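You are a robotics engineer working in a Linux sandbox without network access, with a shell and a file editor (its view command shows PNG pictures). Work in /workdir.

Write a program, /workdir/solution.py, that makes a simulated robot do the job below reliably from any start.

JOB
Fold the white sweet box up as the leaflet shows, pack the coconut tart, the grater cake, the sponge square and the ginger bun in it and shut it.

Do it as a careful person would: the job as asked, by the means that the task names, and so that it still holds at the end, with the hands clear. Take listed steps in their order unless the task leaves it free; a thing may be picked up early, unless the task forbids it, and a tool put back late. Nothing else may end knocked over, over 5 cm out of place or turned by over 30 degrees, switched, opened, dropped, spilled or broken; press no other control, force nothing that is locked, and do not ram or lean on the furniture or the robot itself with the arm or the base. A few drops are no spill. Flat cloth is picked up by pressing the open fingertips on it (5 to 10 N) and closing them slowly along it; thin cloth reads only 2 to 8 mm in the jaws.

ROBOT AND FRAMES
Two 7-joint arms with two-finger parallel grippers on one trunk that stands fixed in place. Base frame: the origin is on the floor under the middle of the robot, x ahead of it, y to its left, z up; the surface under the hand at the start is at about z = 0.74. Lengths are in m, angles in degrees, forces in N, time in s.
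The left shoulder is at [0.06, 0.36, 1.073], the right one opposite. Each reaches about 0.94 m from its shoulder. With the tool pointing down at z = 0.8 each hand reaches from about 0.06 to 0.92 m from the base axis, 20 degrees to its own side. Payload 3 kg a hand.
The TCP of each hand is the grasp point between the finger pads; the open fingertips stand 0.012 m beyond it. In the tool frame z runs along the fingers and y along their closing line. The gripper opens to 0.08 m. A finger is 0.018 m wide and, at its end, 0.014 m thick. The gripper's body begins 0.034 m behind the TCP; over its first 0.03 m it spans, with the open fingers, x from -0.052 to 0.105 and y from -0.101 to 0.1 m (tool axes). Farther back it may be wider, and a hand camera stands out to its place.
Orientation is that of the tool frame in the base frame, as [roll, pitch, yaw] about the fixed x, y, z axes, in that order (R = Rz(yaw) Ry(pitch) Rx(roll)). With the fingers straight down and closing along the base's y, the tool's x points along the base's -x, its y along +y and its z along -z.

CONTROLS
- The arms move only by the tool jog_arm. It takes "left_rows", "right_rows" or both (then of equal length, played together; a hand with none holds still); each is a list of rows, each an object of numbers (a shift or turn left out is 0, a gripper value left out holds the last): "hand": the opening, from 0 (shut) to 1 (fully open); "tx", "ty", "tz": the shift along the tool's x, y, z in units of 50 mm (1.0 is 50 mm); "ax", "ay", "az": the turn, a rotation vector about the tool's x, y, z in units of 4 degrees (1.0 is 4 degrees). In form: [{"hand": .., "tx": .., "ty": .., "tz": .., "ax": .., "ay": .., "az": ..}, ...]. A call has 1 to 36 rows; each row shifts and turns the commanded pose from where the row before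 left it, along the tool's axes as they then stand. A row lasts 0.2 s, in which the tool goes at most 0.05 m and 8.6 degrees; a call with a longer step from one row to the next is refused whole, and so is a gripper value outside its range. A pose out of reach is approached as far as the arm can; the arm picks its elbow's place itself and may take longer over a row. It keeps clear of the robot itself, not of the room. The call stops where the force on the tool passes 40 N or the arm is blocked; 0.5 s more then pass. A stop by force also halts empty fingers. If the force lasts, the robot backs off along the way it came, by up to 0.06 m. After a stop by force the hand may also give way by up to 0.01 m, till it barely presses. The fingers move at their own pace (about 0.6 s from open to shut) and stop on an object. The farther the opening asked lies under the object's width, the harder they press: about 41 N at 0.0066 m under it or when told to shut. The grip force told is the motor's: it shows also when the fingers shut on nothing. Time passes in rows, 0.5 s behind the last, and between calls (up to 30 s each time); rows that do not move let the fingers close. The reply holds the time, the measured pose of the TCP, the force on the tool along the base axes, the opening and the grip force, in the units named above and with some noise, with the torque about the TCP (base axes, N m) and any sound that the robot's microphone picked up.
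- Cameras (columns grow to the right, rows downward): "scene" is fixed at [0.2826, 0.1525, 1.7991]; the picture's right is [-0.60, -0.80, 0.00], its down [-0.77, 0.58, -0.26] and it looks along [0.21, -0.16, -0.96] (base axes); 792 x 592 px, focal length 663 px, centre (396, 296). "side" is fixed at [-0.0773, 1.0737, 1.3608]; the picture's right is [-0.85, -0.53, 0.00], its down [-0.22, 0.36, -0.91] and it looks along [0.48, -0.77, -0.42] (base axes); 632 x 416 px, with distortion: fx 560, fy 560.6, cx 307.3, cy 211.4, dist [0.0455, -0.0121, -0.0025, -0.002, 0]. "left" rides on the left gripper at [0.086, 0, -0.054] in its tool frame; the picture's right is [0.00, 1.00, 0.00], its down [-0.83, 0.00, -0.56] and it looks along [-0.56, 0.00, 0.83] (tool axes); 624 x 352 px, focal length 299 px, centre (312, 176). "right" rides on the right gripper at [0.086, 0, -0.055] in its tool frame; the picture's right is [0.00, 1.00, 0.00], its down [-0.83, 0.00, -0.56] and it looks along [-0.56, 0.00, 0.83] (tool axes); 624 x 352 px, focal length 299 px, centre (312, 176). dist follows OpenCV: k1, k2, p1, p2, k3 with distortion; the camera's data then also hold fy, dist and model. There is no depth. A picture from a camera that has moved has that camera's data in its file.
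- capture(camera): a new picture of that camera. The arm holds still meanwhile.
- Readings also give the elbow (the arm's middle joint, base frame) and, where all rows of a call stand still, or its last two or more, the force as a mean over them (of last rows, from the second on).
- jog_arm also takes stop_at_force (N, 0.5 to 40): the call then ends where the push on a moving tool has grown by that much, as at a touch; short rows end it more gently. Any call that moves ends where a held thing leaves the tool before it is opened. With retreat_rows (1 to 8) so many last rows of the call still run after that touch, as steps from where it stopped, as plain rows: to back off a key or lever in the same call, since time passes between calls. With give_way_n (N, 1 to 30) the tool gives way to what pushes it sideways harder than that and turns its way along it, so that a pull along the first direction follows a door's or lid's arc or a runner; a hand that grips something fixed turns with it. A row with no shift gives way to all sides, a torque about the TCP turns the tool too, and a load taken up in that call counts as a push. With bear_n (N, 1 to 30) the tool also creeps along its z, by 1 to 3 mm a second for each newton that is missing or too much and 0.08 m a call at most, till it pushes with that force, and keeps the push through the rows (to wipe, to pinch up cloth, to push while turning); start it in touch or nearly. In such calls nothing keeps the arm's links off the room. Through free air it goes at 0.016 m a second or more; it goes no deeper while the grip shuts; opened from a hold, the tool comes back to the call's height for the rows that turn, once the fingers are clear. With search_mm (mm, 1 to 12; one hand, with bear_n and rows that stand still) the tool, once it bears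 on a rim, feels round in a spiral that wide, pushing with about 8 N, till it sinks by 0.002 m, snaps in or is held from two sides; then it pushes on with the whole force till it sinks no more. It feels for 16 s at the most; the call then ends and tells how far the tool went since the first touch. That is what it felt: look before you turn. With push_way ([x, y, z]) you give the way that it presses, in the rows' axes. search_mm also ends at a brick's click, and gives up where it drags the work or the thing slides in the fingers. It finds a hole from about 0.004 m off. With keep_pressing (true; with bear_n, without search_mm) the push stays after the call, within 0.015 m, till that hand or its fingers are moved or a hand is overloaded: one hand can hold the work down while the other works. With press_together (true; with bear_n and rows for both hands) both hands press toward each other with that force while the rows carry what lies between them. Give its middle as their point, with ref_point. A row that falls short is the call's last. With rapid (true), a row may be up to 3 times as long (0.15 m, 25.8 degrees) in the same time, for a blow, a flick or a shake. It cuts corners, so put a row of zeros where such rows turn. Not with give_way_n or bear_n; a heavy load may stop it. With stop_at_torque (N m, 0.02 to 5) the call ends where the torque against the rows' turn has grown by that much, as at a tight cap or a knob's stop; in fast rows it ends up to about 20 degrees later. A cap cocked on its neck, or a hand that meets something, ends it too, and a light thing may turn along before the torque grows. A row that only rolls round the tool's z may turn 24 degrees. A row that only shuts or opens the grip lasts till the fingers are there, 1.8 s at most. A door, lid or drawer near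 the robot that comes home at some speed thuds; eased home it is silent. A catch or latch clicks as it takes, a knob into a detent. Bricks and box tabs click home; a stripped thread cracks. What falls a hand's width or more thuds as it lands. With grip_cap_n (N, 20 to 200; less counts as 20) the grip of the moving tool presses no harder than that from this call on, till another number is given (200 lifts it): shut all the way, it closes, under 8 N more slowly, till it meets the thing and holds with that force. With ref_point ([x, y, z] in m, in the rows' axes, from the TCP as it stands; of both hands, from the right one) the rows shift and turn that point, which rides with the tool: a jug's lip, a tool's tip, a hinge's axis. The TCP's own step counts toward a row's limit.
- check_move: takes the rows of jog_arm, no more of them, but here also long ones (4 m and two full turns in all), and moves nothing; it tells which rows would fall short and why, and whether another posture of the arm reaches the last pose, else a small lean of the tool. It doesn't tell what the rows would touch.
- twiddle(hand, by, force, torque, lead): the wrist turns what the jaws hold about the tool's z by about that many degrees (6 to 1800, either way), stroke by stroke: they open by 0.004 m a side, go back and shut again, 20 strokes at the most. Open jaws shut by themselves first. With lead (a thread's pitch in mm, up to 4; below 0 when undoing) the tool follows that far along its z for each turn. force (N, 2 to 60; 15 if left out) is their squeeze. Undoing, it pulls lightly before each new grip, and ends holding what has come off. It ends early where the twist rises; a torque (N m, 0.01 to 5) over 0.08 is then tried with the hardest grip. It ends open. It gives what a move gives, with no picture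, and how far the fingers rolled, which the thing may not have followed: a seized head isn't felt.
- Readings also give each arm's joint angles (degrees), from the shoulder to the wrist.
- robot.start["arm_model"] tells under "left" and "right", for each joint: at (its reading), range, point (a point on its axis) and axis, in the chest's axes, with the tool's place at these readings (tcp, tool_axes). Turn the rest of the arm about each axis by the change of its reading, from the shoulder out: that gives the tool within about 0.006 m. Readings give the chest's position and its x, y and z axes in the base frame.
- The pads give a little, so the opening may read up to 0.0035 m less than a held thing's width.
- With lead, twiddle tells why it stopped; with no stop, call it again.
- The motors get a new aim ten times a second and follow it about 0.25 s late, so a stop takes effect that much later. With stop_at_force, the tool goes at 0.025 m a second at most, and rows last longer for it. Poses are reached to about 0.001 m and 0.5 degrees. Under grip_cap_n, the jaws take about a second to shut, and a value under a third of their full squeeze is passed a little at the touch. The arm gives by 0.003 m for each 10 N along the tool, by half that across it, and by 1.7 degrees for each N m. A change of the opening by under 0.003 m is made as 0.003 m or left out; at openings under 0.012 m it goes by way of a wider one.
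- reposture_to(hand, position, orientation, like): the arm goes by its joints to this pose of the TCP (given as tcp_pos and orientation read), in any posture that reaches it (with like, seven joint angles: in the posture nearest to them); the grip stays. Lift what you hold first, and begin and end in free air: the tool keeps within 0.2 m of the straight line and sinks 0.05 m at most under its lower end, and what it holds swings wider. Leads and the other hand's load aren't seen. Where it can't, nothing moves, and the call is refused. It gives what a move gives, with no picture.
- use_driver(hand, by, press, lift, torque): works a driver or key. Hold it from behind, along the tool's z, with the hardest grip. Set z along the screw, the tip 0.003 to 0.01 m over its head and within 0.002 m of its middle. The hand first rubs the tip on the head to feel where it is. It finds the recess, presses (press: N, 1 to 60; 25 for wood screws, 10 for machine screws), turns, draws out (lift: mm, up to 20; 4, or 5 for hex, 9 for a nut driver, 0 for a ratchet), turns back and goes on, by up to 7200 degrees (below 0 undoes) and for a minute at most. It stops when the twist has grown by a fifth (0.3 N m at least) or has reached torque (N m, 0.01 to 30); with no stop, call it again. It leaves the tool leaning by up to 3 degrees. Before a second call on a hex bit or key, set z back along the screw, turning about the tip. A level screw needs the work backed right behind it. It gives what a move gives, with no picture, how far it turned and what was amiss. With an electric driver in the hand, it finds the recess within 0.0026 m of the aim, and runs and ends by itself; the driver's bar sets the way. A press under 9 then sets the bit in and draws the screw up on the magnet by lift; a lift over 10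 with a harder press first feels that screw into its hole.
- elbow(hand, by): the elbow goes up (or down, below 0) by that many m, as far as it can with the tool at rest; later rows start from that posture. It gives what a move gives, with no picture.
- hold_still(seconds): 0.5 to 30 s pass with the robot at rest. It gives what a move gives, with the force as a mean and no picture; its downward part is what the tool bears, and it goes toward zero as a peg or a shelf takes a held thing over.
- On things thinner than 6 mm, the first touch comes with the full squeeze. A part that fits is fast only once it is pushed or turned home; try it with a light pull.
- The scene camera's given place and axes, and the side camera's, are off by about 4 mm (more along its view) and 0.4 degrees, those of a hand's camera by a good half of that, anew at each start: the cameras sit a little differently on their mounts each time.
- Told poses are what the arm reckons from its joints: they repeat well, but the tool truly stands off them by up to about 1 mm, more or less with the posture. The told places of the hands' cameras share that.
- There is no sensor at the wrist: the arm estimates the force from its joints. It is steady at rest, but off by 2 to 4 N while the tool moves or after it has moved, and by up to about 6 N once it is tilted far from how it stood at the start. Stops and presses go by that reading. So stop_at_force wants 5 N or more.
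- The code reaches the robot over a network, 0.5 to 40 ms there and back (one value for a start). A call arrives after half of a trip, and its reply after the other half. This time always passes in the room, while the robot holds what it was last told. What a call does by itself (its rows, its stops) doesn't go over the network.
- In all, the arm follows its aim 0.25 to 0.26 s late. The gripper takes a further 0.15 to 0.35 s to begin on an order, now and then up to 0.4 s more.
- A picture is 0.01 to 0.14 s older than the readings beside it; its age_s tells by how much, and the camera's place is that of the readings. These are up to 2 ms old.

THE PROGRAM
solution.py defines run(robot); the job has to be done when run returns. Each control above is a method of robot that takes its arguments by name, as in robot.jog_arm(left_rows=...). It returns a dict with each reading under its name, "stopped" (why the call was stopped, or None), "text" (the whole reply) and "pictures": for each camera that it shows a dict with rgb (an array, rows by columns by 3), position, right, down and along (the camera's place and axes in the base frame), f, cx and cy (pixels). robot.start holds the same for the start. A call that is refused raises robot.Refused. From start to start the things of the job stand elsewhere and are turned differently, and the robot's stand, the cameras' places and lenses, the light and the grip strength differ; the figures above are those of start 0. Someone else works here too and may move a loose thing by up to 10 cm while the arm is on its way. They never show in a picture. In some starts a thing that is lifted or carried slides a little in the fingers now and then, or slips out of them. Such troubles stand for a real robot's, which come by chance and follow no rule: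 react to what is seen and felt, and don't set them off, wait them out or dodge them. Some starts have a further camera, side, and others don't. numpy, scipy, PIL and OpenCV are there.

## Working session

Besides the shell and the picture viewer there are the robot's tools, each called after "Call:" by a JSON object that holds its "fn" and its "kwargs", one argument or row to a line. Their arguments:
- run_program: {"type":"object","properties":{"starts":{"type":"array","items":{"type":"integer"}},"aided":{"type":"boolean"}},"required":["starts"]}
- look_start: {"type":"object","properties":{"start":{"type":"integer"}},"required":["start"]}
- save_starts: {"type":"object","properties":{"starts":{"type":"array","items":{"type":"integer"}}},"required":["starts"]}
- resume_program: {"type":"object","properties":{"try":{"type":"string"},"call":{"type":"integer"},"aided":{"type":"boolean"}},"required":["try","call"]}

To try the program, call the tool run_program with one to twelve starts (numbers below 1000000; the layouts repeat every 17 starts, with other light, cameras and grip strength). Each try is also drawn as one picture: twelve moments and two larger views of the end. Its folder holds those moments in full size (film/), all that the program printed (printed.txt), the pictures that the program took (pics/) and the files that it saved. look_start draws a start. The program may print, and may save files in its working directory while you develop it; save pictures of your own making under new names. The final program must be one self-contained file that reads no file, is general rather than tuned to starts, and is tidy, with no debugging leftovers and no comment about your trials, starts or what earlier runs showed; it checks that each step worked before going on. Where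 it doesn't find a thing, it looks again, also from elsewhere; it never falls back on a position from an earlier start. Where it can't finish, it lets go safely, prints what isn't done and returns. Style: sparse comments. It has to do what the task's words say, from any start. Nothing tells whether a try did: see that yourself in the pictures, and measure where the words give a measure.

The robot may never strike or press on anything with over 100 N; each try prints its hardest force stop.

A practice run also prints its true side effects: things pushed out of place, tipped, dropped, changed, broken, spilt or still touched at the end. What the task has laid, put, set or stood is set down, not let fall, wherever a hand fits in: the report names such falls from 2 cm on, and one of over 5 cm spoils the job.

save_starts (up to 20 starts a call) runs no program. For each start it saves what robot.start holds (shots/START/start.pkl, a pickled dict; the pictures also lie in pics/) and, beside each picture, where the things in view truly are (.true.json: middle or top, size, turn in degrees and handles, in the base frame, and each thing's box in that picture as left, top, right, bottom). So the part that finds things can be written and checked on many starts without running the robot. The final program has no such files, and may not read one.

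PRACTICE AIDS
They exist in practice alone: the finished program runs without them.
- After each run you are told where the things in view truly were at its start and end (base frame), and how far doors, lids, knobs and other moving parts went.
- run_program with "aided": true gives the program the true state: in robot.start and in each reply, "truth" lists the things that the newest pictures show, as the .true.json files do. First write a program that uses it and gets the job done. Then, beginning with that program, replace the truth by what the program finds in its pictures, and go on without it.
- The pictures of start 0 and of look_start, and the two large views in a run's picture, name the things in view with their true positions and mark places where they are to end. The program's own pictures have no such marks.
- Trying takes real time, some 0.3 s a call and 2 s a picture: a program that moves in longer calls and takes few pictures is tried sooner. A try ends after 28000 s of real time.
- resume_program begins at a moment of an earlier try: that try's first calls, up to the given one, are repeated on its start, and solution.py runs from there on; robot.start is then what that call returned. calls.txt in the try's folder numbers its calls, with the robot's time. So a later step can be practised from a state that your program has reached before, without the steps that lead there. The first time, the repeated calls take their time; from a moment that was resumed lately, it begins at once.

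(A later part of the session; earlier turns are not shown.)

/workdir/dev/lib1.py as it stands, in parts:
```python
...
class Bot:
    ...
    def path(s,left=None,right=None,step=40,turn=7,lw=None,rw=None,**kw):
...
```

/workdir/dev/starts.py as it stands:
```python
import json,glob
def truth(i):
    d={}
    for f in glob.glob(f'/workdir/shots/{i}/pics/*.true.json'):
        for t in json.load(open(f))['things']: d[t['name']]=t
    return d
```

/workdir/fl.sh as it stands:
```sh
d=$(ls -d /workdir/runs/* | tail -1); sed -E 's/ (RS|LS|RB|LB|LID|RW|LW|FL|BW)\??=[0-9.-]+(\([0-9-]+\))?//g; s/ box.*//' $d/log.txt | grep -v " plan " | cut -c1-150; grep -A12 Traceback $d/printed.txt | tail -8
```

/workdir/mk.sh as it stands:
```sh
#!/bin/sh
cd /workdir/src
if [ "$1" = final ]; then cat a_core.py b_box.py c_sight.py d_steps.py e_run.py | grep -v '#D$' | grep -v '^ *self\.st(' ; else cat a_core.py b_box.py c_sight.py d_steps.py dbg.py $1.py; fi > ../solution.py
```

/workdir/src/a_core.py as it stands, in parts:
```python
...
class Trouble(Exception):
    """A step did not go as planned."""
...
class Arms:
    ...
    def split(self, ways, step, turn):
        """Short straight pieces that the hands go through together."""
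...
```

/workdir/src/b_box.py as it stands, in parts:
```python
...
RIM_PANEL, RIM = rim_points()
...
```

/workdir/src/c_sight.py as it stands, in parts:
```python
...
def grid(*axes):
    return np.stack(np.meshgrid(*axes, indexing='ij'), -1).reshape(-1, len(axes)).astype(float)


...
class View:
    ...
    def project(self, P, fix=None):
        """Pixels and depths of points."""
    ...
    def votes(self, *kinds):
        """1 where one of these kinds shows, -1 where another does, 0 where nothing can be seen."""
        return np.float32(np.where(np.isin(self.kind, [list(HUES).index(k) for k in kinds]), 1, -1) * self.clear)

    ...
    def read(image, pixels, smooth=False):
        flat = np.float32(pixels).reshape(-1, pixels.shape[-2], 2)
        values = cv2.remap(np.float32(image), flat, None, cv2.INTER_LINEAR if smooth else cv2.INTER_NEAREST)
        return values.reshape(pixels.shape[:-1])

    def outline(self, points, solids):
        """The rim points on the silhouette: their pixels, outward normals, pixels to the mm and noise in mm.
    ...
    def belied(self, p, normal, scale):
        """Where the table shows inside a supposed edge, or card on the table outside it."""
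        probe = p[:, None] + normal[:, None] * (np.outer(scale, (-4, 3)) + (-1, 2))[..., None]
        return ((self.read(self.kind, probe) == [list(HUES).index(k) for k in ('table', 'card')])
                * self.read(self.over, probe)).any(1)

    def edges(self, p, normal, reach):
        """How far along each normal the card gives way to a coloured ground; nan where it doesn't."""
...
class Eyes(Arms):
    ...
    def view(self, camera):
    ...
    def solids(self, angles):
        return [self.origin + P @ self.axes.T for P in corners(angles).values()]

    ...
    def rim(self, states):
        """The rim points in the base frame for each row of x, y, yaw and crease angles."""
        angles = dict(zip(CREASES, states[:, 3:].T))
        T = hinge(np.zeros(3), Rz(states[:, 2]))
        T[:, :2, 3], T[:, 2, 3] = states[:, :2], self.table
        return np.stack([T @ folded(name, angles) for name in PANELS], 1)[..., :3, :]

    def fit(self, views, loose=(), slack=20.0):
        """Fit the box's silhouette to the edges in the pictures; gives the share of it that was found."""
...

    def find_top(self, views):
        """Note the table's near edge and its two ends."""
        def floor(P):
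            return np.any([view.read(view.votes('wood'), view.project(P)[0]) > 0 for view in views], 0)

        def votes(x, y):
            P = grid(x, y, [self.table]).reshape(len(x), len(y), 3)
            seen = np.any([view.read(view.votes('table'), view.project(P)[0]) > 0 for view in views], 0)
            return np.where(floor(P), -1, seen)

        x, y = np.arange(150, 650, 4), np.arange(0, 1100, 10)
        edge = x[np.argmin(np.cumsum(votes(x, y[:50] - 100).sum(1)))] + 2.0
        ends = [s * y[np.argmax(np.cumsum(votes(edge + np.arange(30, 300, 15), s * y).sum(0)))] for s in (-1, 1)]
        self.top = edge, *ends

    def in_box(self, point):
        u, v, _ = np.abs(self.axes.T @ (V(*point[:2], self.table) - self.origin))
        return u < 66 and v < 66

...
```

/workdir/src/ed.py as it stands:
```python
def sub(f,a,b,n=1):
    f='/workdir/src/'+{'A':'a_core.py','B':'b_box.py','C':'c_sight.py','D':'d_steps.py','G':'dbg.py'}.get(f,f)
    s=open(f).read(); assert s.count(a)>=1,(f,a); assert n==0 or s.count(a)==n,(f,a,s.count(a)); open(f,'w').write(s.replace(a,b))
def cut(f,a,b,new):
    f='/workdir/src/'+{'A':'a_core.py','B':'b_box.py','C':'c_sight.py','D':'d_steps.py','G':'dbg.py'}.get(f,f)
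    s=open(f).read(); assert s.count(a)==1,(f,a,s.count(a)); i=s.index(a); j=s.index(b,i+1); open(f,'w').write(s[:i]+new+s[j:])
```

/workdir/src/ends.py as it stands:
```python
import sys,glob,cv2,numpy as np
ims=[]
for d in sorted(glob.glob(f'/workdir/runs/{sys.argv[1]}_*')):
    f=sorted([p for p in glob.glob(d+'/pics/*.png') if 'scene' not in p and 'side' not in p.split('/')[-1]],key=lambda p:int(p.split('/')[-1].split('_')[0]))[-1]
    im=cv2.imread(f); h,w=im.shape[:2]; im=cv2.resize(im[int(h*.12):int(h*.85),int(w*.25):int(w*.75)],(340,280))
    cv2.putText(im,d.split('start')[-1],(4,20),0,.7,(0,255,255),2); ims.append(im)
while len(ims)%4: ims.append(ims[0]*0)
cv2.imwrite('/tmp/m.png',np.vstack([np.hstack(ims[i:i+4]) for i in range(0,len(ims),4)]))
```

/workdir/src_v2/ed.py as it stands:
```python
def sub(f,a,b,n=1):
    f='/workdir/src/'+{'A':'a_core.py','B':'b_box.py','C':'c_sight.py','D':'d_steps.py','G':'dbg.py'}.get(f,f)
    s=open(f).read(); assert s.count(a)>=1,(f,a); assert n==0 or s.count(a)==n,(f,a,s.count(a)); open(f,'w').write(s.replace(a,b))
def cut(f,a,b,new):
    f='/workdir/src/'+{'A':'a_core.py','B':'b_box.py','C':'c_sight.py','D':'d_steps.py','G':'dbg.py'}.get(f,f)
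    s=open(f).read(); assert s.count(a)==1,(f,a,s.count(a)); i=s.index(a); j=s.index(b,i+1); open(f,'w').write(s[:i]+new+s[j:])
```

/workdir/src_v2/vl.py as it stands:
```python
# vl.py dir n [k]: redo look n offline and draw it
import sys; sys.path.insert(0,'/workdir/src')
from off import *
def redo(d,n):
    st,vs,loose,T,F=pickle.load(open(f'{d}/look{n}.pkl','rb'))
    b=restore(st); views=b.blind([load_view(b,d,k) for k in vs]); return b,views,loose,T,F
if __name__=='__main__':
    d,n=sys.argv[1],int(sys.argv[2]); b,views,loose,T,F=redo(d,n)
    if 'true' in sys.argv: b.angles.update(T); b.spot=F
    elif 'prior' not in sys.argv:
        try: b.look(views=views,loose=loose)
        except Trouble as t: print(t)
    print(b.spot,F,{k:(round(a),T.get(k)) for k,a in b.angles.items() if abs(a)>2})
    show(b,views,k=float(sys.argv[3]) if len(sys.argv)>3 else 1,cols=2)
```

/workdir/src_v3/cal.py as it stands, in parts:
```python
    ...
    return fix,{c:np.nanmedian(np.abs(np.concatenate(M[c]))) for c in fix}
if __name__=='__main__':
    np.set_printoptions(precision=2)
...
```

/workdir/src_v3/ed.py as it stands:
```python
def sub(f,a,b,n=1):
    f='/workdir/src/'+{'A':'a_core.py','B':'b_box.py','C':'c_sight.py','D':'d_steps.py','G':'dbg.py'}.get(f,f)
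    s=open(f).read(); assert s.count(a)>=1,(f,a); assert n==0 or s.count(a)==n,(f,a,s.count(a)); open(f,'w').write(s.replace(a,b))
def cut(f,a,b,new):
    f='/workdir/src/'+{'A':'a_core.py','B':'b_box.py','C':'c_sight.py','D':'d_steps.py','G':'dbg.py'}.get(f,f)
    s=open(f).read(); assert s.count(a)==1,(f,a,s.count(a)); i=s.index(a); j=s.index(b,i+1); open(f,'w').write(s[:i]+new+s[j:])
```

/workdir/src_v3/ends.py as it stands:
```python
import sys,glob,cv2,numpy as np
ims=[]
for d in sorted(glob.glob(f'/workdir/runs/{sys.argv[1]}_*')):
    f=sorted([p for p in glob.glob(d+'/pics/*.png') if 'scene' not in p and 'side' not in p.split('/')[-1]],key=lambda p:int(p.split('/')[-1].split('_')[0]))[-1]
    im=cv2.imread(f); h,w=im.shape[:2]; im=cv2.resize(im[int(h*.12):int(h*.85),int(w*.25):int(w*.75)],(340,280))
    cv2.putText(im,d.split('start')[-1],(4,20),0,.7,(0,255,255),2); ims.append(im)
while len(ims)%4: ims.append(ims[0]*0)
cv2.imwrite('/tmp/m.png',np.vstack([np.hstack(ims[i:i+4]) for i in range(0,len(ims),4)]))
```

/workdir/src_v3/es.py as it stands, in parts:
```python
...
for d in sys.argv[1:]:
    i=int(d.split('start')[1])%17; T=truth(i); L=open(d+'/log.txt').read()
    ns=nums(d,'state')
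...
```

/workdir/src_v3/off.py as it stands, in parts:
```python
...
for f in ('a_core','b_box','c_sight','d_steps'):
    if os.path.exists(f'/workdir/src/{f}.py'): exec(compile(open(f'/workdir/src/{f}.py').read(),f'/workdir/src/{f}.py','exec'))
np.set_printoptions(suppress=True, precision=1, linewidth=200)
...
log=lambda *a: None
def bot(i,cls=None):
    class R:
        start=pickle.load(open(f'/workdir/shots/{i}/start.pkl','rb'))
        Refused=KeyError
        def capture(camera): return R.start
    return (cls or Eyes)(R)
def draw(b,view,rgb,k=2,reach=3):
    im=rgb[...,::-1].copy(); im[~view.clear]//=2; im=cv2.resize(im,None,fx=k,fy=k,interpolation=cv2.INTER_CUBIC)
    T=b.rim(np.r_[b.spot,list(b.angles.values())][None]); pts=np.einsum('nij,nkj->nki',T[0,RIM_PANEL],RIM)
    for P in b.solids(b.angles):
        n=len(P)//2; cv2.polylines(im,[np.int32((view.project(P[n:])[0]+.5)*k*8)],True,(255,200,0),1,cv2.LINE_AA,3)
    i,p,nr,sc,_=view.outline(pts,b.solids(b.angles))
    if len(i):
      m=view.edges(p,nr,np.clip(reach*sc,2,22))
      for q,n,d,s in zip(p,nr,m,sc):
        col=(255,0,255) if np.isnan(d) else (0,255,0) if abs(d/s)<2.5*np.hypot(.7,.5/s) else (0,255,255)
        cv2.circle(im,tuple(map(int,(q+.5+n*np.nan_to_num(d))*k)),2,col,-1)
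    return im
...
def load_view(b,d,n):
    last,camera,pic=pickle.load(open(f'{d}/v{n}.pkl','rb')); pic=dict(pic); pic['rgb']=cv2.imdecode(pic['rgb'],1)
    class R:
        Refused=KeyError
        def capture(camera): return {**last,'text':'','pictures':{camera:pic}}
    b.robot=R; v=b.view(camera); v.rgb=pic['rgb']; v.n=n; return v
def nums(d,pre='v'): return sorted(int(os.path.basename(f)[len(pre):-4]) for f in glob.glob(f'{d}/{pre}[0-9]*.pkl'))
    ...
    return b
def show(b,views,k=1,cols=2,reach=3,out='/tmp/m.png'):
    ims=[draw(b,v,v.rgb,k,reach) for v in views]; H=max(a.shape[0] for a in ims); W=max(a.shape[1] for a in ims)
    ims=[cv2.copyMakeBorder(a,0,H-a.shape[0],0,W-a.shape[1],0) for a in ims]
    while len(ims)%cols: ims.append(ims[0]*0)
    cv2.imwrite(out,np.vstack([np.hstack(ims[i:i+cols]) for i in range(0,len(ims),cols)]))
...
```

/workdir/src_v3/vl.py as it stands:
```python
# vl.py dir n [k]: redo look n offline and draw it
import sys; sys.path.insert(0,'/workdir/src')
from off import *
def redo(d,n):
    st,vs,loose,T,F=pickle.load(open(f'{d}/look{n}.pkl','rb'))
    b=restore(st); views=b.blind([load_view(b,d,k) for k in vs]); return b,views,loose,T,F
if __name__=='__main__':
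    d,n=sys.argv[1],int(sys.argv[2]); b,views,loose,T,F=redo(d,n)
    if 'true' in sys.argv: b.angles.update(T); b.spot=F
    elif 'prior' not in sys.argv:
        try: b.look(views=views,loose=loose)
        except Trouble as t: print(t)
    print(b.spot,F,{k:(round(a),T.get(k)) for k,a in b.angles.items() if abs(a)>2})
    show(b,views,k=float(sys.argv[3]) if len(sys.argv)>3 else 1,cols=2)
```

```bash
cd /workdir; cat > src/vf.py <<'E'
# vf.py dir n [k]: draw hits and faults of a look
import sys; sys.path.insert(0,'/workdir/src')
from off import *
from vl import redo
d,n=sys.argv[1],int(sys.argv[2]); k=float(sys.argv[3]) if len(sys.argv)>3 else 1.5
b,views,loose,T,F=redo(d,n); print(b.top, b.casts)
print(b.fit(views,loose))
ims=[]
for v in views:
    T=b.rim(np.r_[b.spot,list(b.angles.values())][None]); pts=np.einsum('nij,nkj->nki',T[0,RIM_PANEL],RIM)
    i,p,nr,sc,noise=v.outline(pts,b.solids(b.angles)); m=v.edges(p,nr,np.clip(2*sc,2,22))/sc; hit=np.abs(m)<2.5*noise; bad=v.belied(p,nr,sc)&~hit
    print(v.camera,len(i),hit.sum(),bad.sum())
    pal=np.uint8([(0,0,200),(255,255,255),(100,170,200),(0,60,120),(200,100,255),(0,255,255),(60,60,90)])
    for im in (v.rgb[...,::-1].copy(),pal[v.kind]):
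        im[~v.clear]//=2; im=cv2.resize(im,None,fx=k,fy=k,interpolation=cv2.INTER_NEAREST)
        cs=cv2.findContours(np.uint8(cv2.resize(np.uint8(v.over),im.shape[1::-1])),cv2.RETR_LIST,cv2.CHAIN_APPROX_NONE)[0]; cv2.drawContours(im,cs,-1,(255,100,0),1)
        for q,h,x in zip(p,hit,bad): cv2.circle(im,tuple(map(int,(q+.5)*k)),2,(0,255,0) if h else (255,0,255) if x else (255,255,0),-1)
        c=np.int32(np.median(p,0)*k); H,W=400,800; y=np.clip(c[1]-H//2,0,im.shape[0]-H); x=np.clip(c[0]-W//2,0,im.shape[1]-W)
        ims.append(im[y:y+H,x:x+W])
cv2.imwrite('/tmp/m.png',np.vstack([np.hstack(ims[i:i+2]) for i in range(0,len(ims),2)]))
E
python src/vf.py runs/151_start68 138 1.6
```

```text
(np.float64(364.0), np.int64(-450), np.int64(800)) {'scene': [array([0.6, 0.1]), array([0.6, 0.1], dtype=float32), array([0.6, 0.1], dtype=float32), array([0.6, 0.1], dtype=float32), array([0.6, 0.1], dtype=float32), array([0.6, 0.1], dtype=float32), array([0.6, 0.1], dtype=float32), array([0.6, 0.1], dtype=float32), array([0.6, 0.1], dtype=float32), array([0.6, 0.1], dtype=float32)], 'left': [array([0.6, 0.1]), array([0.5, 0.1], dtype=float32), array([0.6, 0.1], dtype=float32), array([0.6, 0.1], dtype=float32), array([0.6, 0.1], dtype=float32), array([0.6, 0.1], dtype=float32), array([0.6, 0.1], dtype=float32), array([0.6, 0.1], dtype=float32), array([0.6, 0.1], dtype=float32), array([0.6, 0.1], dtype=float32), array([0.5, 0.1], dtype=float32), array([0.6, 0.1], dtype=float32), array([0.5, 0.1], dtype=float32), array([0.6, 0.1], dtype=float32), array([0.6, 0.1], dtype=float32), array([0.6, 0.1], dtype=float32)], 'right': [array([0.6, 0.1]), array([0.6, 0.1], dtype=float32), array([0.6, 0.1], dtype=float32), array([0.6, 0.1], dtype=float32), array([0.6, 0.1], dtype=float32), array([0.6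, 0.1], dtype=float32), array([0.7, 0.1], dtype=float32), array([0.7, 0.1], dtype=float32), array([0.6, 0.1], dtype=float32), array([0.7, 0.1], dtype=float32), array([0.7, 0.1], dtype=float32), array([0.5, 0.1], dtype=float32), array([0.7, 0.1], dtype=float32), array([0.7, 0.1], dtype=float32)]}
0.6962025316455697
scene 188 124 64
left 150 113 35
right 131 91 40
```

View /tmp/m.png

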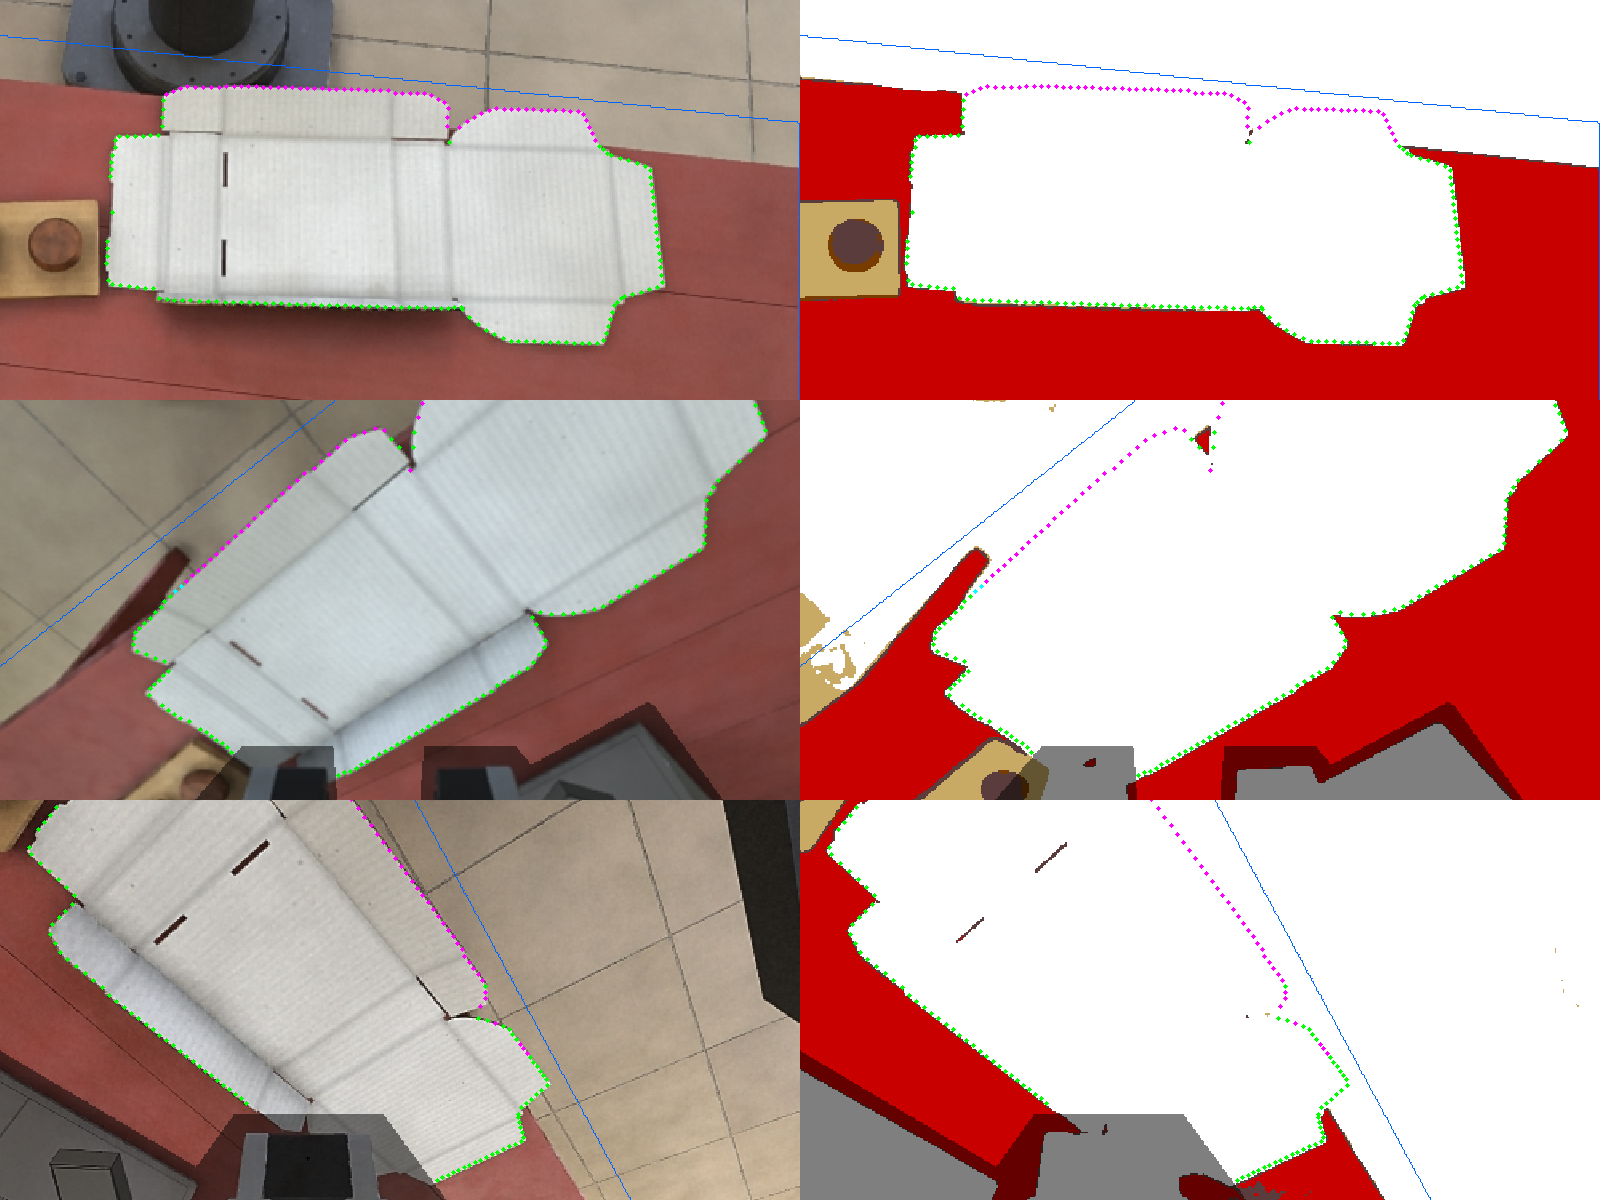

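```bash
cd /workdir; cat > src/et.py <<'E'
import sys; sys.path.insert(0,'/workdir/src')
from off import *
from multiprocessing import Pool
dirs={}
for d in sorted(glob.glob('/workdir/runs/*')):
    ns=nums(d)
    if len(ns)>3 and ns[0]<8 and os.path.exists(d+'/log.txt'): dirs[int(d.split('start')[-1])]=d
def survey_views(k):
    d=dirs[k]; b=bot(0,Job); vs=[load_view(b,d,n) for n in nums(d)[:3]]
    return b,vs
def profile(b,views):
    x,y=np.arange(150,650,4),np.arange(-400,700,10)
    P=grid(x,y,[b.table]).reshape(len(x),len(y),3)
    v=np.array([view.read(view.votes('table'),view.project(P)[0]) for view in views])
    return x,y,v
def one(k):
    b,vs=survey_views(k); b.find_top(vs); x,y,v=profile(b,vs)
    im=np.hstack([np.uint8(127+127*a) for a in v]+[np.uint8(255*(v.sum(0)>0))]); im=cv2.cvtColor(im,cv2.COLOR_GRAY2BGR)
    im[int((b.top[0]-150)/4),::2]=(0,0,255); cv2.putText(im,str(k),(2,14),0,.5,(0,255,255),2)
    return k,[v.camera[0] for v in vs],b.top,im
if __name__=='__main__':
    with Pool(8) as p: R=p.map(one,sorted(dirs,key=lambda k:(k%17,k)))
    for k,c,t,_ in R: print(k%17,k,''.join(c),*t,end=' | ')
    ims=[cv2.copyMakeBorder(r[3],2,2,2,6,0,value=(255,0,0)) for r in R]
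    while len(ims)%4: ims.append(ims[0]*0)
    cv2.imwrite('/tmp/m.png',np.vstack([np.hstack(ims[i:i+4]) for i in range(0,len(ims),4)]))
E
nproc; python src/et.py
```

```text
2
0 0 slr 420.0 -440 810 | 0 17 slr 420.0 -440 810 | 0 34 slr 416.0 -450 810 | 0 68 slr 364.0 -450 800 | 1 1 slr 220.0 -400 860 | 1 18 slr 212.0 -400 750 | 1 35 slr 216.0 -400 750 | 1 69 slr 224.0 -390 770 | 2 2 slr 320.0 -440 820 | 2 19 slr 304.0 -440 770 | 2 36 slr 320.0 -460 850 | 3 3 slr 316.0 -540 780 | 3 20 slr 316.0 -540 780 | 3 37 slr 316.0 -540 840 | 4 4 slr 412.0 -490 810 | 4 38 slr 412.0 -500 810 | 5 5 slr 420.0 -450 810 | 5 22 slr 412.0 -440 810 | 5 39 slr 416.0 -450 810 | 5 56 slr 416.0 -460 810 | 6 6 slr 416.0 -440 840 | 6 40 slr 412.0 -460 940 | 6 57 slr 420.0 -460 860 | 7 7 slr 368.0 -550 790 | 7 41 slr 372.0 -550 800 | 8 8 slr 420.0 -500 890 | 8 25 slr 416.0 -510 810 | 9 9 slr 416.0 -590 790 | 9 26 slr 424.0 -600 790 | 9 43 slr 420.0 -570 800 | 10 10 slr 368.0 -440 920 | 10 27 slr 360.0 -440 960 | 11 11 slr 368.0 -540 800 | 11 28 slr 368.0 -540 790 | 12 12 slr 200.0 -400 850 | 12 29 slr 316.0 -400 970 | 12 46 slr 316.0 -390 900 | 13 13 slr 368.0 -450 800 | 13 30 slr 364.0 -450 850 | 14 14 slr 368.0 -540 800 | 14 31 slr 372.0 -540 840 | 14 48 slr 368.0 -540 850 | 14 65 slr 368.0 -540 850 | 15 15 slr 416.0 -500 840 | 15 32 slr 416.0 -500 880 | 16 16 slr 464.0 -440 920 | 16 33 slr 464.0 -450 830 | 
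```

View /tmp/m.png

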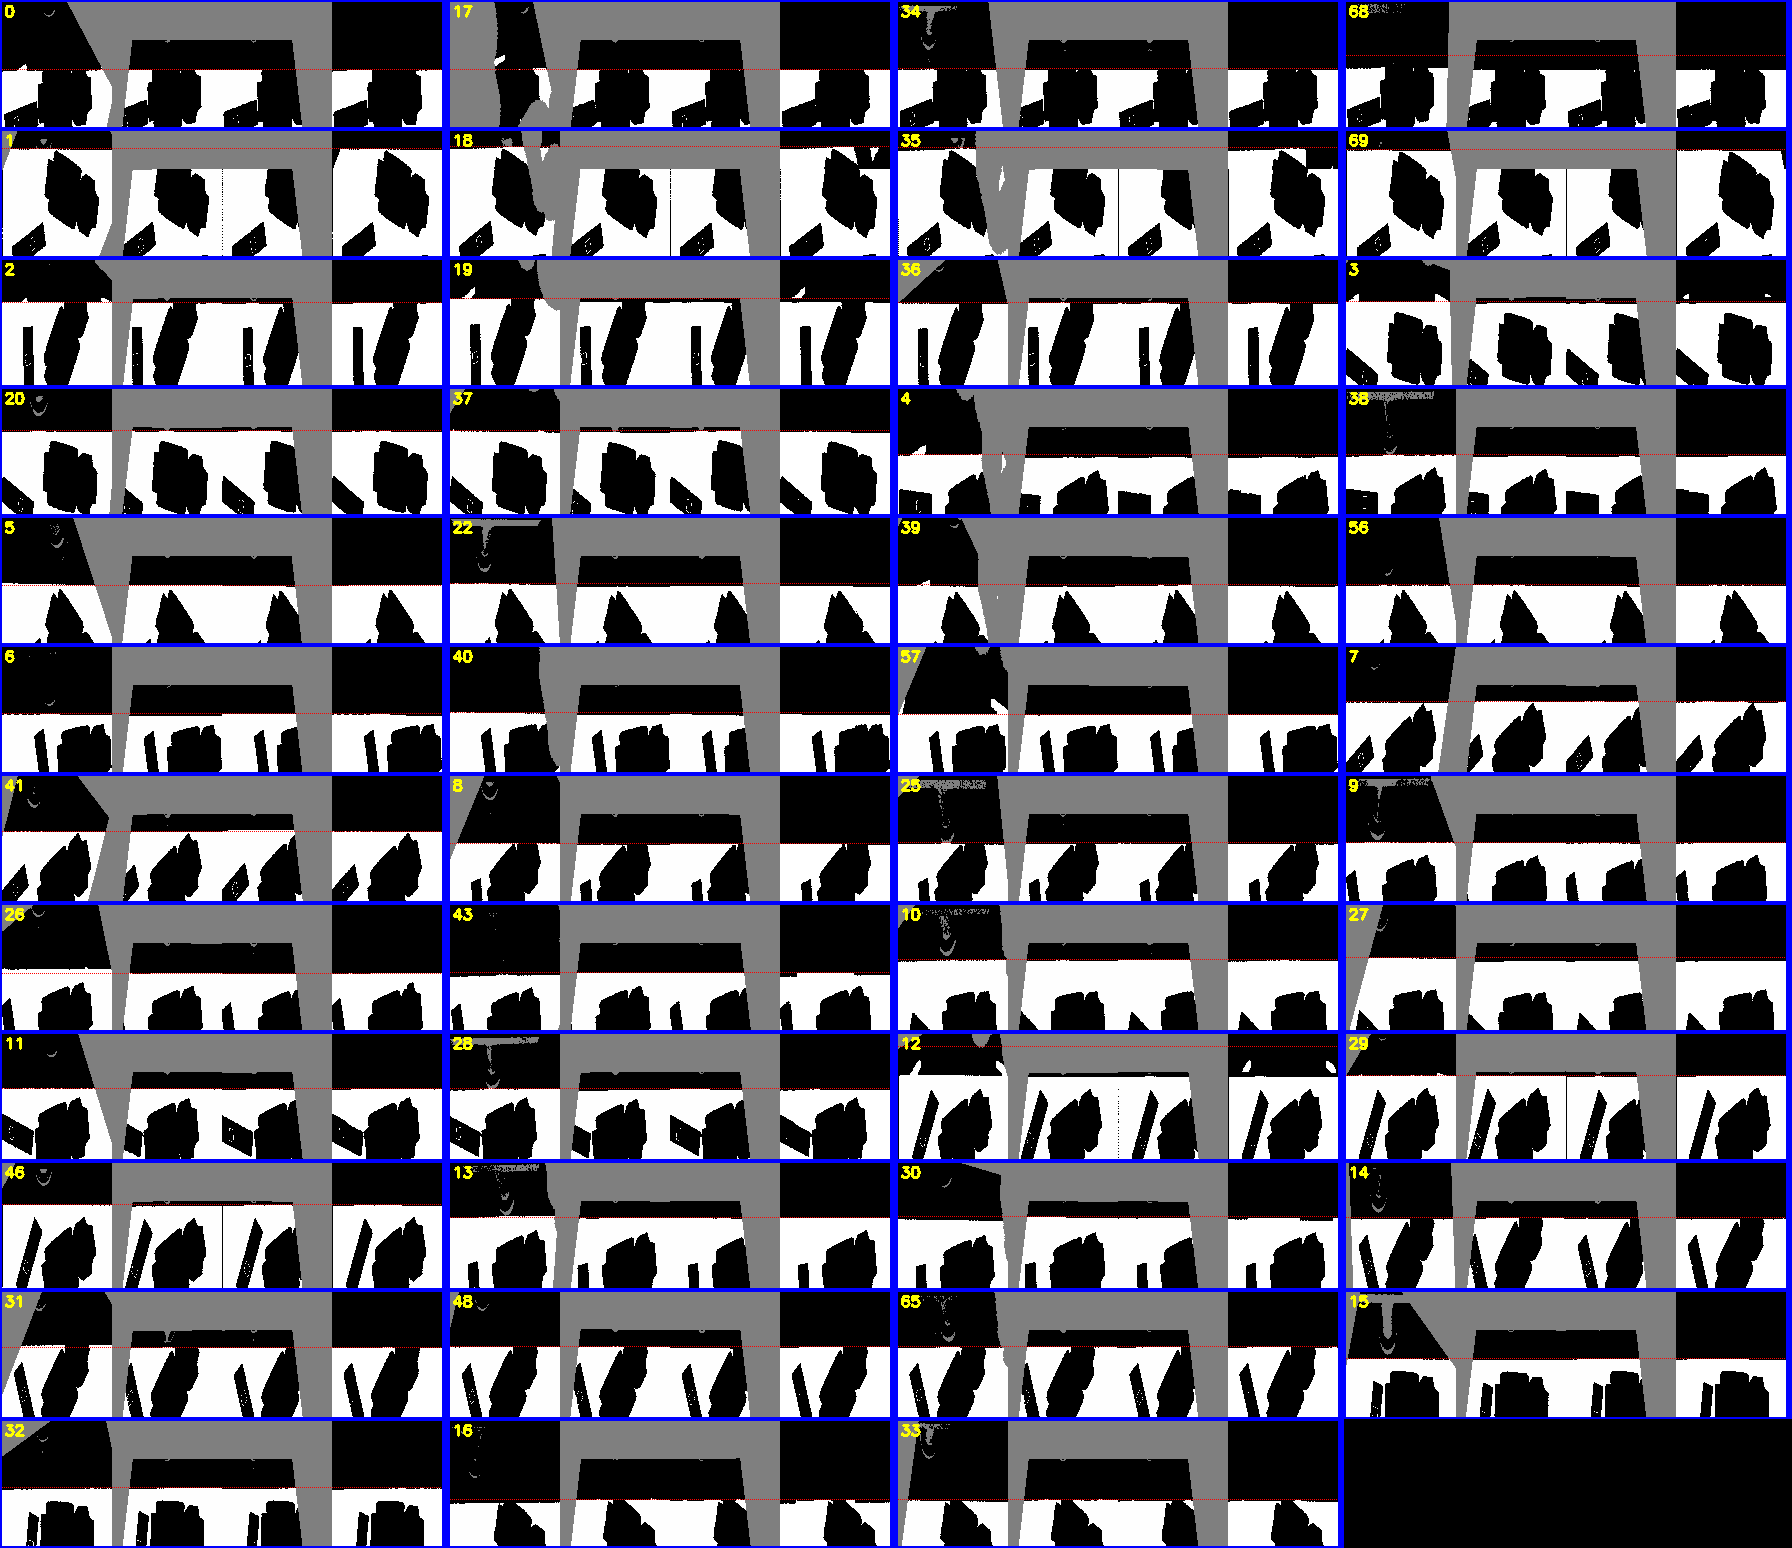

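```bash
cd /workdir; PYTHONPATH=src python - <<'E'
from ed import *
cut('C','    def find_top(self, views):','    def in_box(self, point):','''    def find_top(self, views):
        """Note the table's near edge and its two ends; much of the top may be covered, and its legs show beside it."""
        def votes(x, y):
            P = grid(x, y, [self.table]).reshape(len(x), len(y), 3)
            return np.array([view.read(view.votes('table'), view.project(P)[0]) for view in views])

        x, y = np.arange(150, 650, 4), np.arange(-800, 1100, 10)
        rows = np.maximum(votes(x, np.arange(-400, 700, 10)), -0.2).sum((0, 2))
        edge = x[np.argmin(np.cumsum(rows))] + 2.0
        bare = y[(votes(edge + np.arange(30, 300, 15), y) > 0).any(0).mean(0) > 0.5]
        if not len(bare):
            raise Trouble('the table was not found')
        self.top = edge, bare.min(), bare.max()

''')
E
grep -n -A16 "def find_top" src/c_sight.py | tail -5; python src/et.py
```

```text
358-        self.top = edge, bare.min(), bare.max()
359-
360-    def in_box(self, point):
361-        u, v, _ = np.abs(self.axes.T @ (V(*point[:2], self.table) - self.origin))
362-        return u < 66 and v < 66
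0 0 slr 420.0 -440 770 | 0 17 slr 420.0 -440 770 | 0 34 slr 420.0 -450 770 | 0 68 slr 416.0 -450 770 | 1 1 slr 220.0 -390 800 | 1 18 slr 212.0 -400 710 | 1 35 slr 220.0 -400 710 | 1 69 slr 224.0 -390 710 | 2 2 slr 316.0 -440 780 | 2 19 slr 304.0 -440 760 | 2 36 slr 320.0 -460 770 | 3 3 slr 316.0 -550 740 | 3 20 slr 316.0 -550 740 | 3 37 slr 316.0 -540 830 | 4 4 slr 412.0 -490 770 | 4 38 slr 416.0 -500 770 | 5 5 slr 412.0 -450 760 | 5 22 slr 412.0 -440 770 | 5 39 slr 420.0 -450 770 | 5 56 slr 416.0 -460 770 | 6 6 slr 416.0 -440 820 | 6 40 slr 412.0 -460 770 | 6 57 slr 416.0 -460 820 | 7 7 slr 364.0 -550 750 | 7 41 slr 364.0 -540 760 | 8 8 slr 416.0 -500 880 | 8 25 slr 420.0 -500 770 | 9 9 slr 416.0 -600 790 | 9 26 slr 404.0 -600 770 | 9 43 slr 420.0 -590 790 | 10 10 slr 368.0 -440 860 | 10 27 slr 360.0 -440 960 | 11 11 slr 368.0 -540 760 | 11 28 slr 368.0 -550 760 | 12 12 slr 312.0 -400 840 | 12 29 slr 316.0 -400 970 | 12 46 slr 316.0 -390 880 | 13 13 slr 360.0 -450 760 | 13 30 slr 368.0 -450 760 | 14 14 slr 368.0 -540 760 | 14 31 slr 360.0 -540 840 | 14 48 slr 368.0 -540 840 | 14 65 slr 368.0 -540 850 | 15 15 slr 416.0 -500 790 | 15 32 slr 416.0 -500 850 | 16 16 slr 464.0 -440 870 | 16 33 slr 464.0 -450 810 | 
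```

```bash
cd /workdir; python src/ends.py 150; ./mk.sh t_all; echo TRIES=4 >> solution.py; python -c "import solution"
```

```text
(no output)
```

View /tmp/m.png

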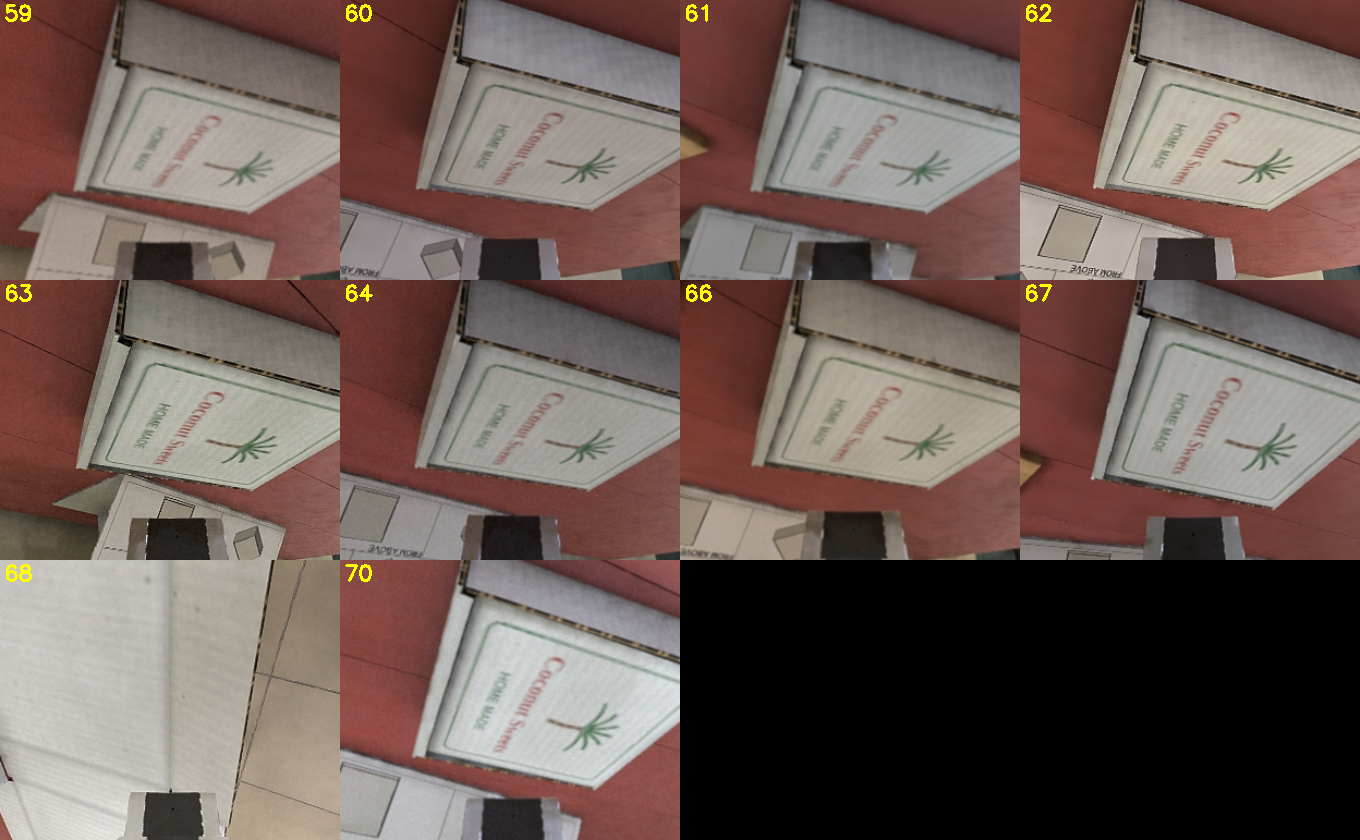

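Call:
{"fn": "run_program", "kwargs": {
  "starts": [68,60,63],
  "aided": true
}}

```text
start 68: the program ran to its end; ended at 984 s after 705 calls; force stops 0; side effects: none; picture: runs/152_start68/film.png
truly, at the start (base frame, m): white sweet box middle [0.533, 0.143, 0.741], turned 5.0 degrees; coconut tart middle [0.629, -0.336, 0.762], turned 9.0 degrees; white sweet box inside top [0.533, 0.145, 0.743], turned 5.0 degrees; grater cake middle [0.616, -0.255, 0.762], turned 13.0 degrees; sponge square middle [0.604, -0.174, 0.762], turned 4.0 degrees; ginger bun middle [0.591, -0.093, 0.762], turned 9.0 degrees; white sweet box left front ear middle [0.437, 0.023, 0.741], turned to -0.0 degrees (shut 90.0, open 0.0); white sweet box front wall middle [0.542, 0.032, 0.741], turned to -0.0 degrees (shut 90.0, open 0.0); white sweet box left side middle [0.428, 0.135, 0.741], turned to -0.0 degrees (shut 90.0, open 0.0); white sweet box wall top middle [0.544, 0.005, 0.741], turned to -0.0 degrees (shut 90.0, open 0.0); white sweet box inner wall middle [0.547, -0.023, 0.741], turned to 0.0 degrees (shut 90.0, open 0.0); white sweet box right front ear middle [0.648, 0.04, 0.741], turned to -0.0 degrees (shut 90.0, open 0.0); white sweet box right side middle [0.639, 0.152, 0.741], turned to 0.0 degrees (shut 90.0, open 0.0); white sweet box left back ear middle [0.419, 0.245, 0.741], turned to 0.0 degrees (shut 90.0, open 0.0); white sweet box back wall middle [0.525, 0.254, 0.741], turned to -0.0 degrees (shut 90.0, open 0.0); white sweet box right back ear middle [0.63, 0.262, 0.741], turned to 0.0 degrees (shut 90.0, open 0.0)
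truly, at the end (base frame, m): white sweet box middle [0.562, 0.119, 0.741], turned 20.0 degrees; coconut tart middle [0.582, 0.166, 0.753], turned 29.0 degrees; white sweet box inside top [0.561, 0.12, 0.743], turned 20.0 degrees; grater cake middle [0.514, 0.142, 0.753], turned 155.0 degrees; sponge square middle [0.604, 0.099, 0.753], turned 155.0 degrees; ginger bun middle [0.541, 0.076, 0.753], turned 74.0 degrees
truly, parts that move: white sweet box left front ear turns from 90 (shut) to 0 (open) degrees: -0 at the start, -34.2 to 107.4 on the way, 89.6 at the end; white sweet box front wall turns from 90 (shut) to 0 (open) degrees: -0 at the start, -0.1 to 90.5 on the way, 89.5 at the end; white sweet box left side turns from 90 (shut) to 0 (open) degrees: -0 at the start, -0.1 to 150.1 on the way, 89.3 at the end; white sweet box wall top turns from 90 (shut) to 0 (open) degrees: -0 at the start, -0.1 to 97.9 on the way, 81.2 at the end; white sweet box inner wall turns from 90 (shut) to 0 (open) degrees: 0 at the start, 0 to 109.6 on the way, 97.8 at the end; white sweet box right front ear turns from 90 (shut) to 0 (open) degrees: -0 at the start, -28.5 to 107.3 on the way, 89.6 at the end; white sweet box right side turns from 90 (shut) to 0 (open) degrees: 0 at the start, 0 to 148.6 on the way, 88.8 at the end; white sweet box left back ear turns from 90 (shut) to 0 (open) degrees: 0 at the start, -34.7 to 154.8 on the way, 90 at the end
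While folding the near side: the near side rests at 50 degrees
Done.

start 60: the program ran to its end; ended at 899 s after 664 calls; force stops 0; side effects: none; picture: runs/152_start60/film.png
truly, at the start (base frame, m): white sweet box middle [0.636, 0.156, 0.741], turned 10.0 degrees; coconut tart middle [0.817, -0.267, 0.762], turned 109.0 degrees; white sweet box inside top [0.636, 0.158, 0.743], turned 10.0 degrees; grater cake middle [0.74, -0.294, 0.762], turned 113.0 degrees; sponge square middle [0.662, -0.321, 0.762], turned 104.0 degrees; ginger bun middle [0.585, -0.348, 0.762], turned 109.0 degrees; white sweet box left side middle [0.532, 0.138, 0.741], turned to 0.0 degrees (shut 90.0, open 0.0); white sweet box front wall middle [0.656, 0.047, 0.741], turned to -0.0 degrees (shut 90.0, open 0.0); white sweet box left front ear middle [0.551, 0.027, 0.741], turned to -0.0 degrees (shut 90.0, open 0.0); white sweet box wall top middle [0.66, 0.019, 0.741], turned to -0.0 degrees (shut 90.0, open 0.0); white sweet box back wall middle [0.617, 0.266, 0.741], turned to -0.0 degrees (shut 90.0, open 0.0); white sweet box right side middle [0.741, 0.175, 0.741], turned to 0.0 degrees (shut 90.0, open 0.0); white sweet box left back ear middle [0.512, 0.247, 0.741], turned to 0.0 degrees (shut 90.0, open 0.0); white sweet box inner wall middle [0.665, -0.008, 0.741], turned to 0.0 degrees (shut 90.0, open 0.0); white sweet box right front ear middle [0.76, 0.064, 0.741], turned to -0.0 degrees (shut 90.0, open 0.0); white sweet box right back ear middle [0.721, 0.284, 0.741], turned to 0.0 degrees (shut 90.0, open 0.0)
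truly, at the end (base frame, m): white sweet box middle [0.561, 0.117, 0.741], turned 20.0 degrees; coconut tart middle [0.581, 0.164, 0.753], turned 175.0 degrees; white sweet box inside top [0.56, 0.119, 0.743], turned 20.0 degrees; grater cake middle [0.516, 0.138, 0.753], turned -115.0 degrees; sponge square middle [0.606, 0.098, 0.753], turned -115.0 degrees; ginger bun middle [0.54, 0.074, 0.753], turned 175.0 degrees
truly, parts that move: white sweet box left side turns from 90 (shut) to 0 (open) degrees: 0 at the start, -0.1 to 149.7 on the way, 89.4 at the end; white sweet box front wall turns from 90 (shut) to 0 (open) degrees: -0 at the start, -0.2 to 90.5 on the way, 89.4 at the end; white sweet box left front ear turns from 90 (shut) to 0 (open) degrees: -0 at the start, -33 to 108.1 on the way, 89.6 at the end; white sweet box wall top turns from 90 (shut) to 0 (open) degrees: -0 at the start, -0.1 to 96.8 on the way, 83.7 at the end; white sweet box back wall turns from 90 (shut) to 0 (open) degrees: -0 at the start, -1 to 90.3 on the way, 90.3 at the end; white sweet box right side turns from 90 (shut) to 0 (open) degrees: 0 at the start, 0 to 148.8 on the way, 89.4 at the end; white sweet box left back ear turns from 90 (shut) to 0 (open) degrees: 0 at the start, -33.5 to 154.6 on the way, 90 at the end; white sweet box inner wall turns from 90 (shut) to 0 (open) degrees: 0 at the start, 0 to 102.8 on the way, 95.4 at the end
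Done.

start 63: the program ran to its end; ended at 1036 s after 792 calls; force stops 0; side effects: none; picture: runs/152_start63/film.png
truly, at the start (base frame, m): white sweet box middle [0.57, 0.195, 0.741], turned 19.0 degrees; coconut tart middle [0.632, -0.202, 0.762], turned 55.0 degrees; white sweet box inside top [0.569, 0.197, 0.743], turned 19.0 degrees; grater cake middle [0.565, -0.155, 0.762], turned 59.0 degrees; sponge square middle [0.498, -0.108, 0.762], turned 50.0 degrees; ginger bun middle [0.43, -0.061, 0.762], turned 55.0 degrees; white sweet box left side middle [0.47, 0.16, 0.741], turned to 0.0 degrees (shut 90.0, open 0.0); white sweet box front wall middle [0.607, 0.09, 0.741], turned to -0.0 degrees (shut 90.0, open 0.0); white sweet box back wall middle [0.533, 0.3, 0.741], turned to -0.0 degrees (shut 90.0, open 0.0); white sweet box right side middle [0.67, 0.23, 0.741], turned to 0.0 degrees (shut 90.0, open 0.0); white sweet box wall top middle [0.616, 0.064, 0.741], turned to -0.0 degrees (shut 90.0, open 0.0); white sweet box left front ear middle [0.507, 0.054, 0.741], turned to -0.0 degrees (shut 90.0, open 0.0); white sweet box left back ear middle [0.433, 0.265, 0.741], turned to 0.0 degrees (shut 90.0, open 0.0); white sweet box right front ear middle [0.707, 0.124, 0.741], turned to -0.0 degrees (shut 90.0, open 0.0); white sweet box inner wall middle [0.625, 0.038, 0.741], turned to 0.0 degrees (shut 90.0, open 0.0); white sweet box right back ear middle [0.633, 0.335, 0.741], turned to 0.0 degrees (shut 90.0, open 0.0)
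truly, at the end (base frame, m): white sweet box middle [0.556, 0.251, 0.742], turned 4.0 degrees; coconut tart middle [0.632, -0.202, 0.762], turned 55.0 degrees; white sweet box inside top [0.556, 0.253, 0.743], turned 4.0 degrees; grater cake middle [0.565, -0.155, 0.762], turned 59.0 degrees; sponge square middle [0.498, -0.108, 0.762], turned 50.0 degrees; ginger bun middle [0.43, -0.061, 0.762], turned 55.0 degrees; white sweet box lid flap middle [0.535, 0.569, 0.742], turned to 0.1 degrees (shut 90.0, open 0.0); white sweet box lid middle [0.541, 0.468, 0.741], turned to 0.0 degrees (shut 90.0, open 0.0); white sweet box left lid wing middle [0.445, 0.465, 0.742], turned to 0.7 degrees (shut 90.0, open 0.0); white sweet box right lid wing middle [0.637, 0.478, 0.742], turned to 0.5 degrees (shut 90.0, open 0.0)
truly, parts that move: white sweet box left side turns from 90 (shut) to 0 (open) degrees: 0 at the start, -0.1 to 149.8 on the way, 86.9 at the end; white sweet box front wall turns from 90 (shut) to 0 (open) degrees: -0 at the start, -0.2 to 94.3 on the way, 49.5 at the end; white sweet box back wall turns from 90 (shut) to 0 (open) degrees: -0 at the start, -1.3 to 4.1 on the way, -0 at the end; white sweet box right side turns from 90 (shut) to 0 (open) degrees: 0 at the start, -0.1 to 150 on the way, 87.3 at the end; white sweet box wall top turns from 90 (shut) to 0 (open) degrees: -0 at the start, -0.1 to 61 on the way, 34.2 at the end; white sweet box left front ear turns from 90 (shut) to 0 (open) degrees: -0 at the start, -33 to 117.5 on the way, 84.5 at the end; white sweet box left back ear turns from 90 (shut) to 0 (open) degrees: 0 at the start, -33.5 to 154.8 on the way, 86.4 at the end; white sweet box right front ear turns from 90 (shut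) to 0 (open) degrees: -0 at the start, -33.8 to 117.7 on the way, 84.8 at the end
While rolling the front wall over: the tabs do not click
While rolling the front wall over: the tabs do not click
While rolling the front wall over: the tabs do not click
While rolling the front wall over: the tabs do not click
Not done: rolling the front wall over; folding the back wall, the flap and the wings; bending the lid; packing the coconut tart; packing the grater cake; packing the sponge square; packing the ginger bun; tucking the wings in; shutting the lid
```

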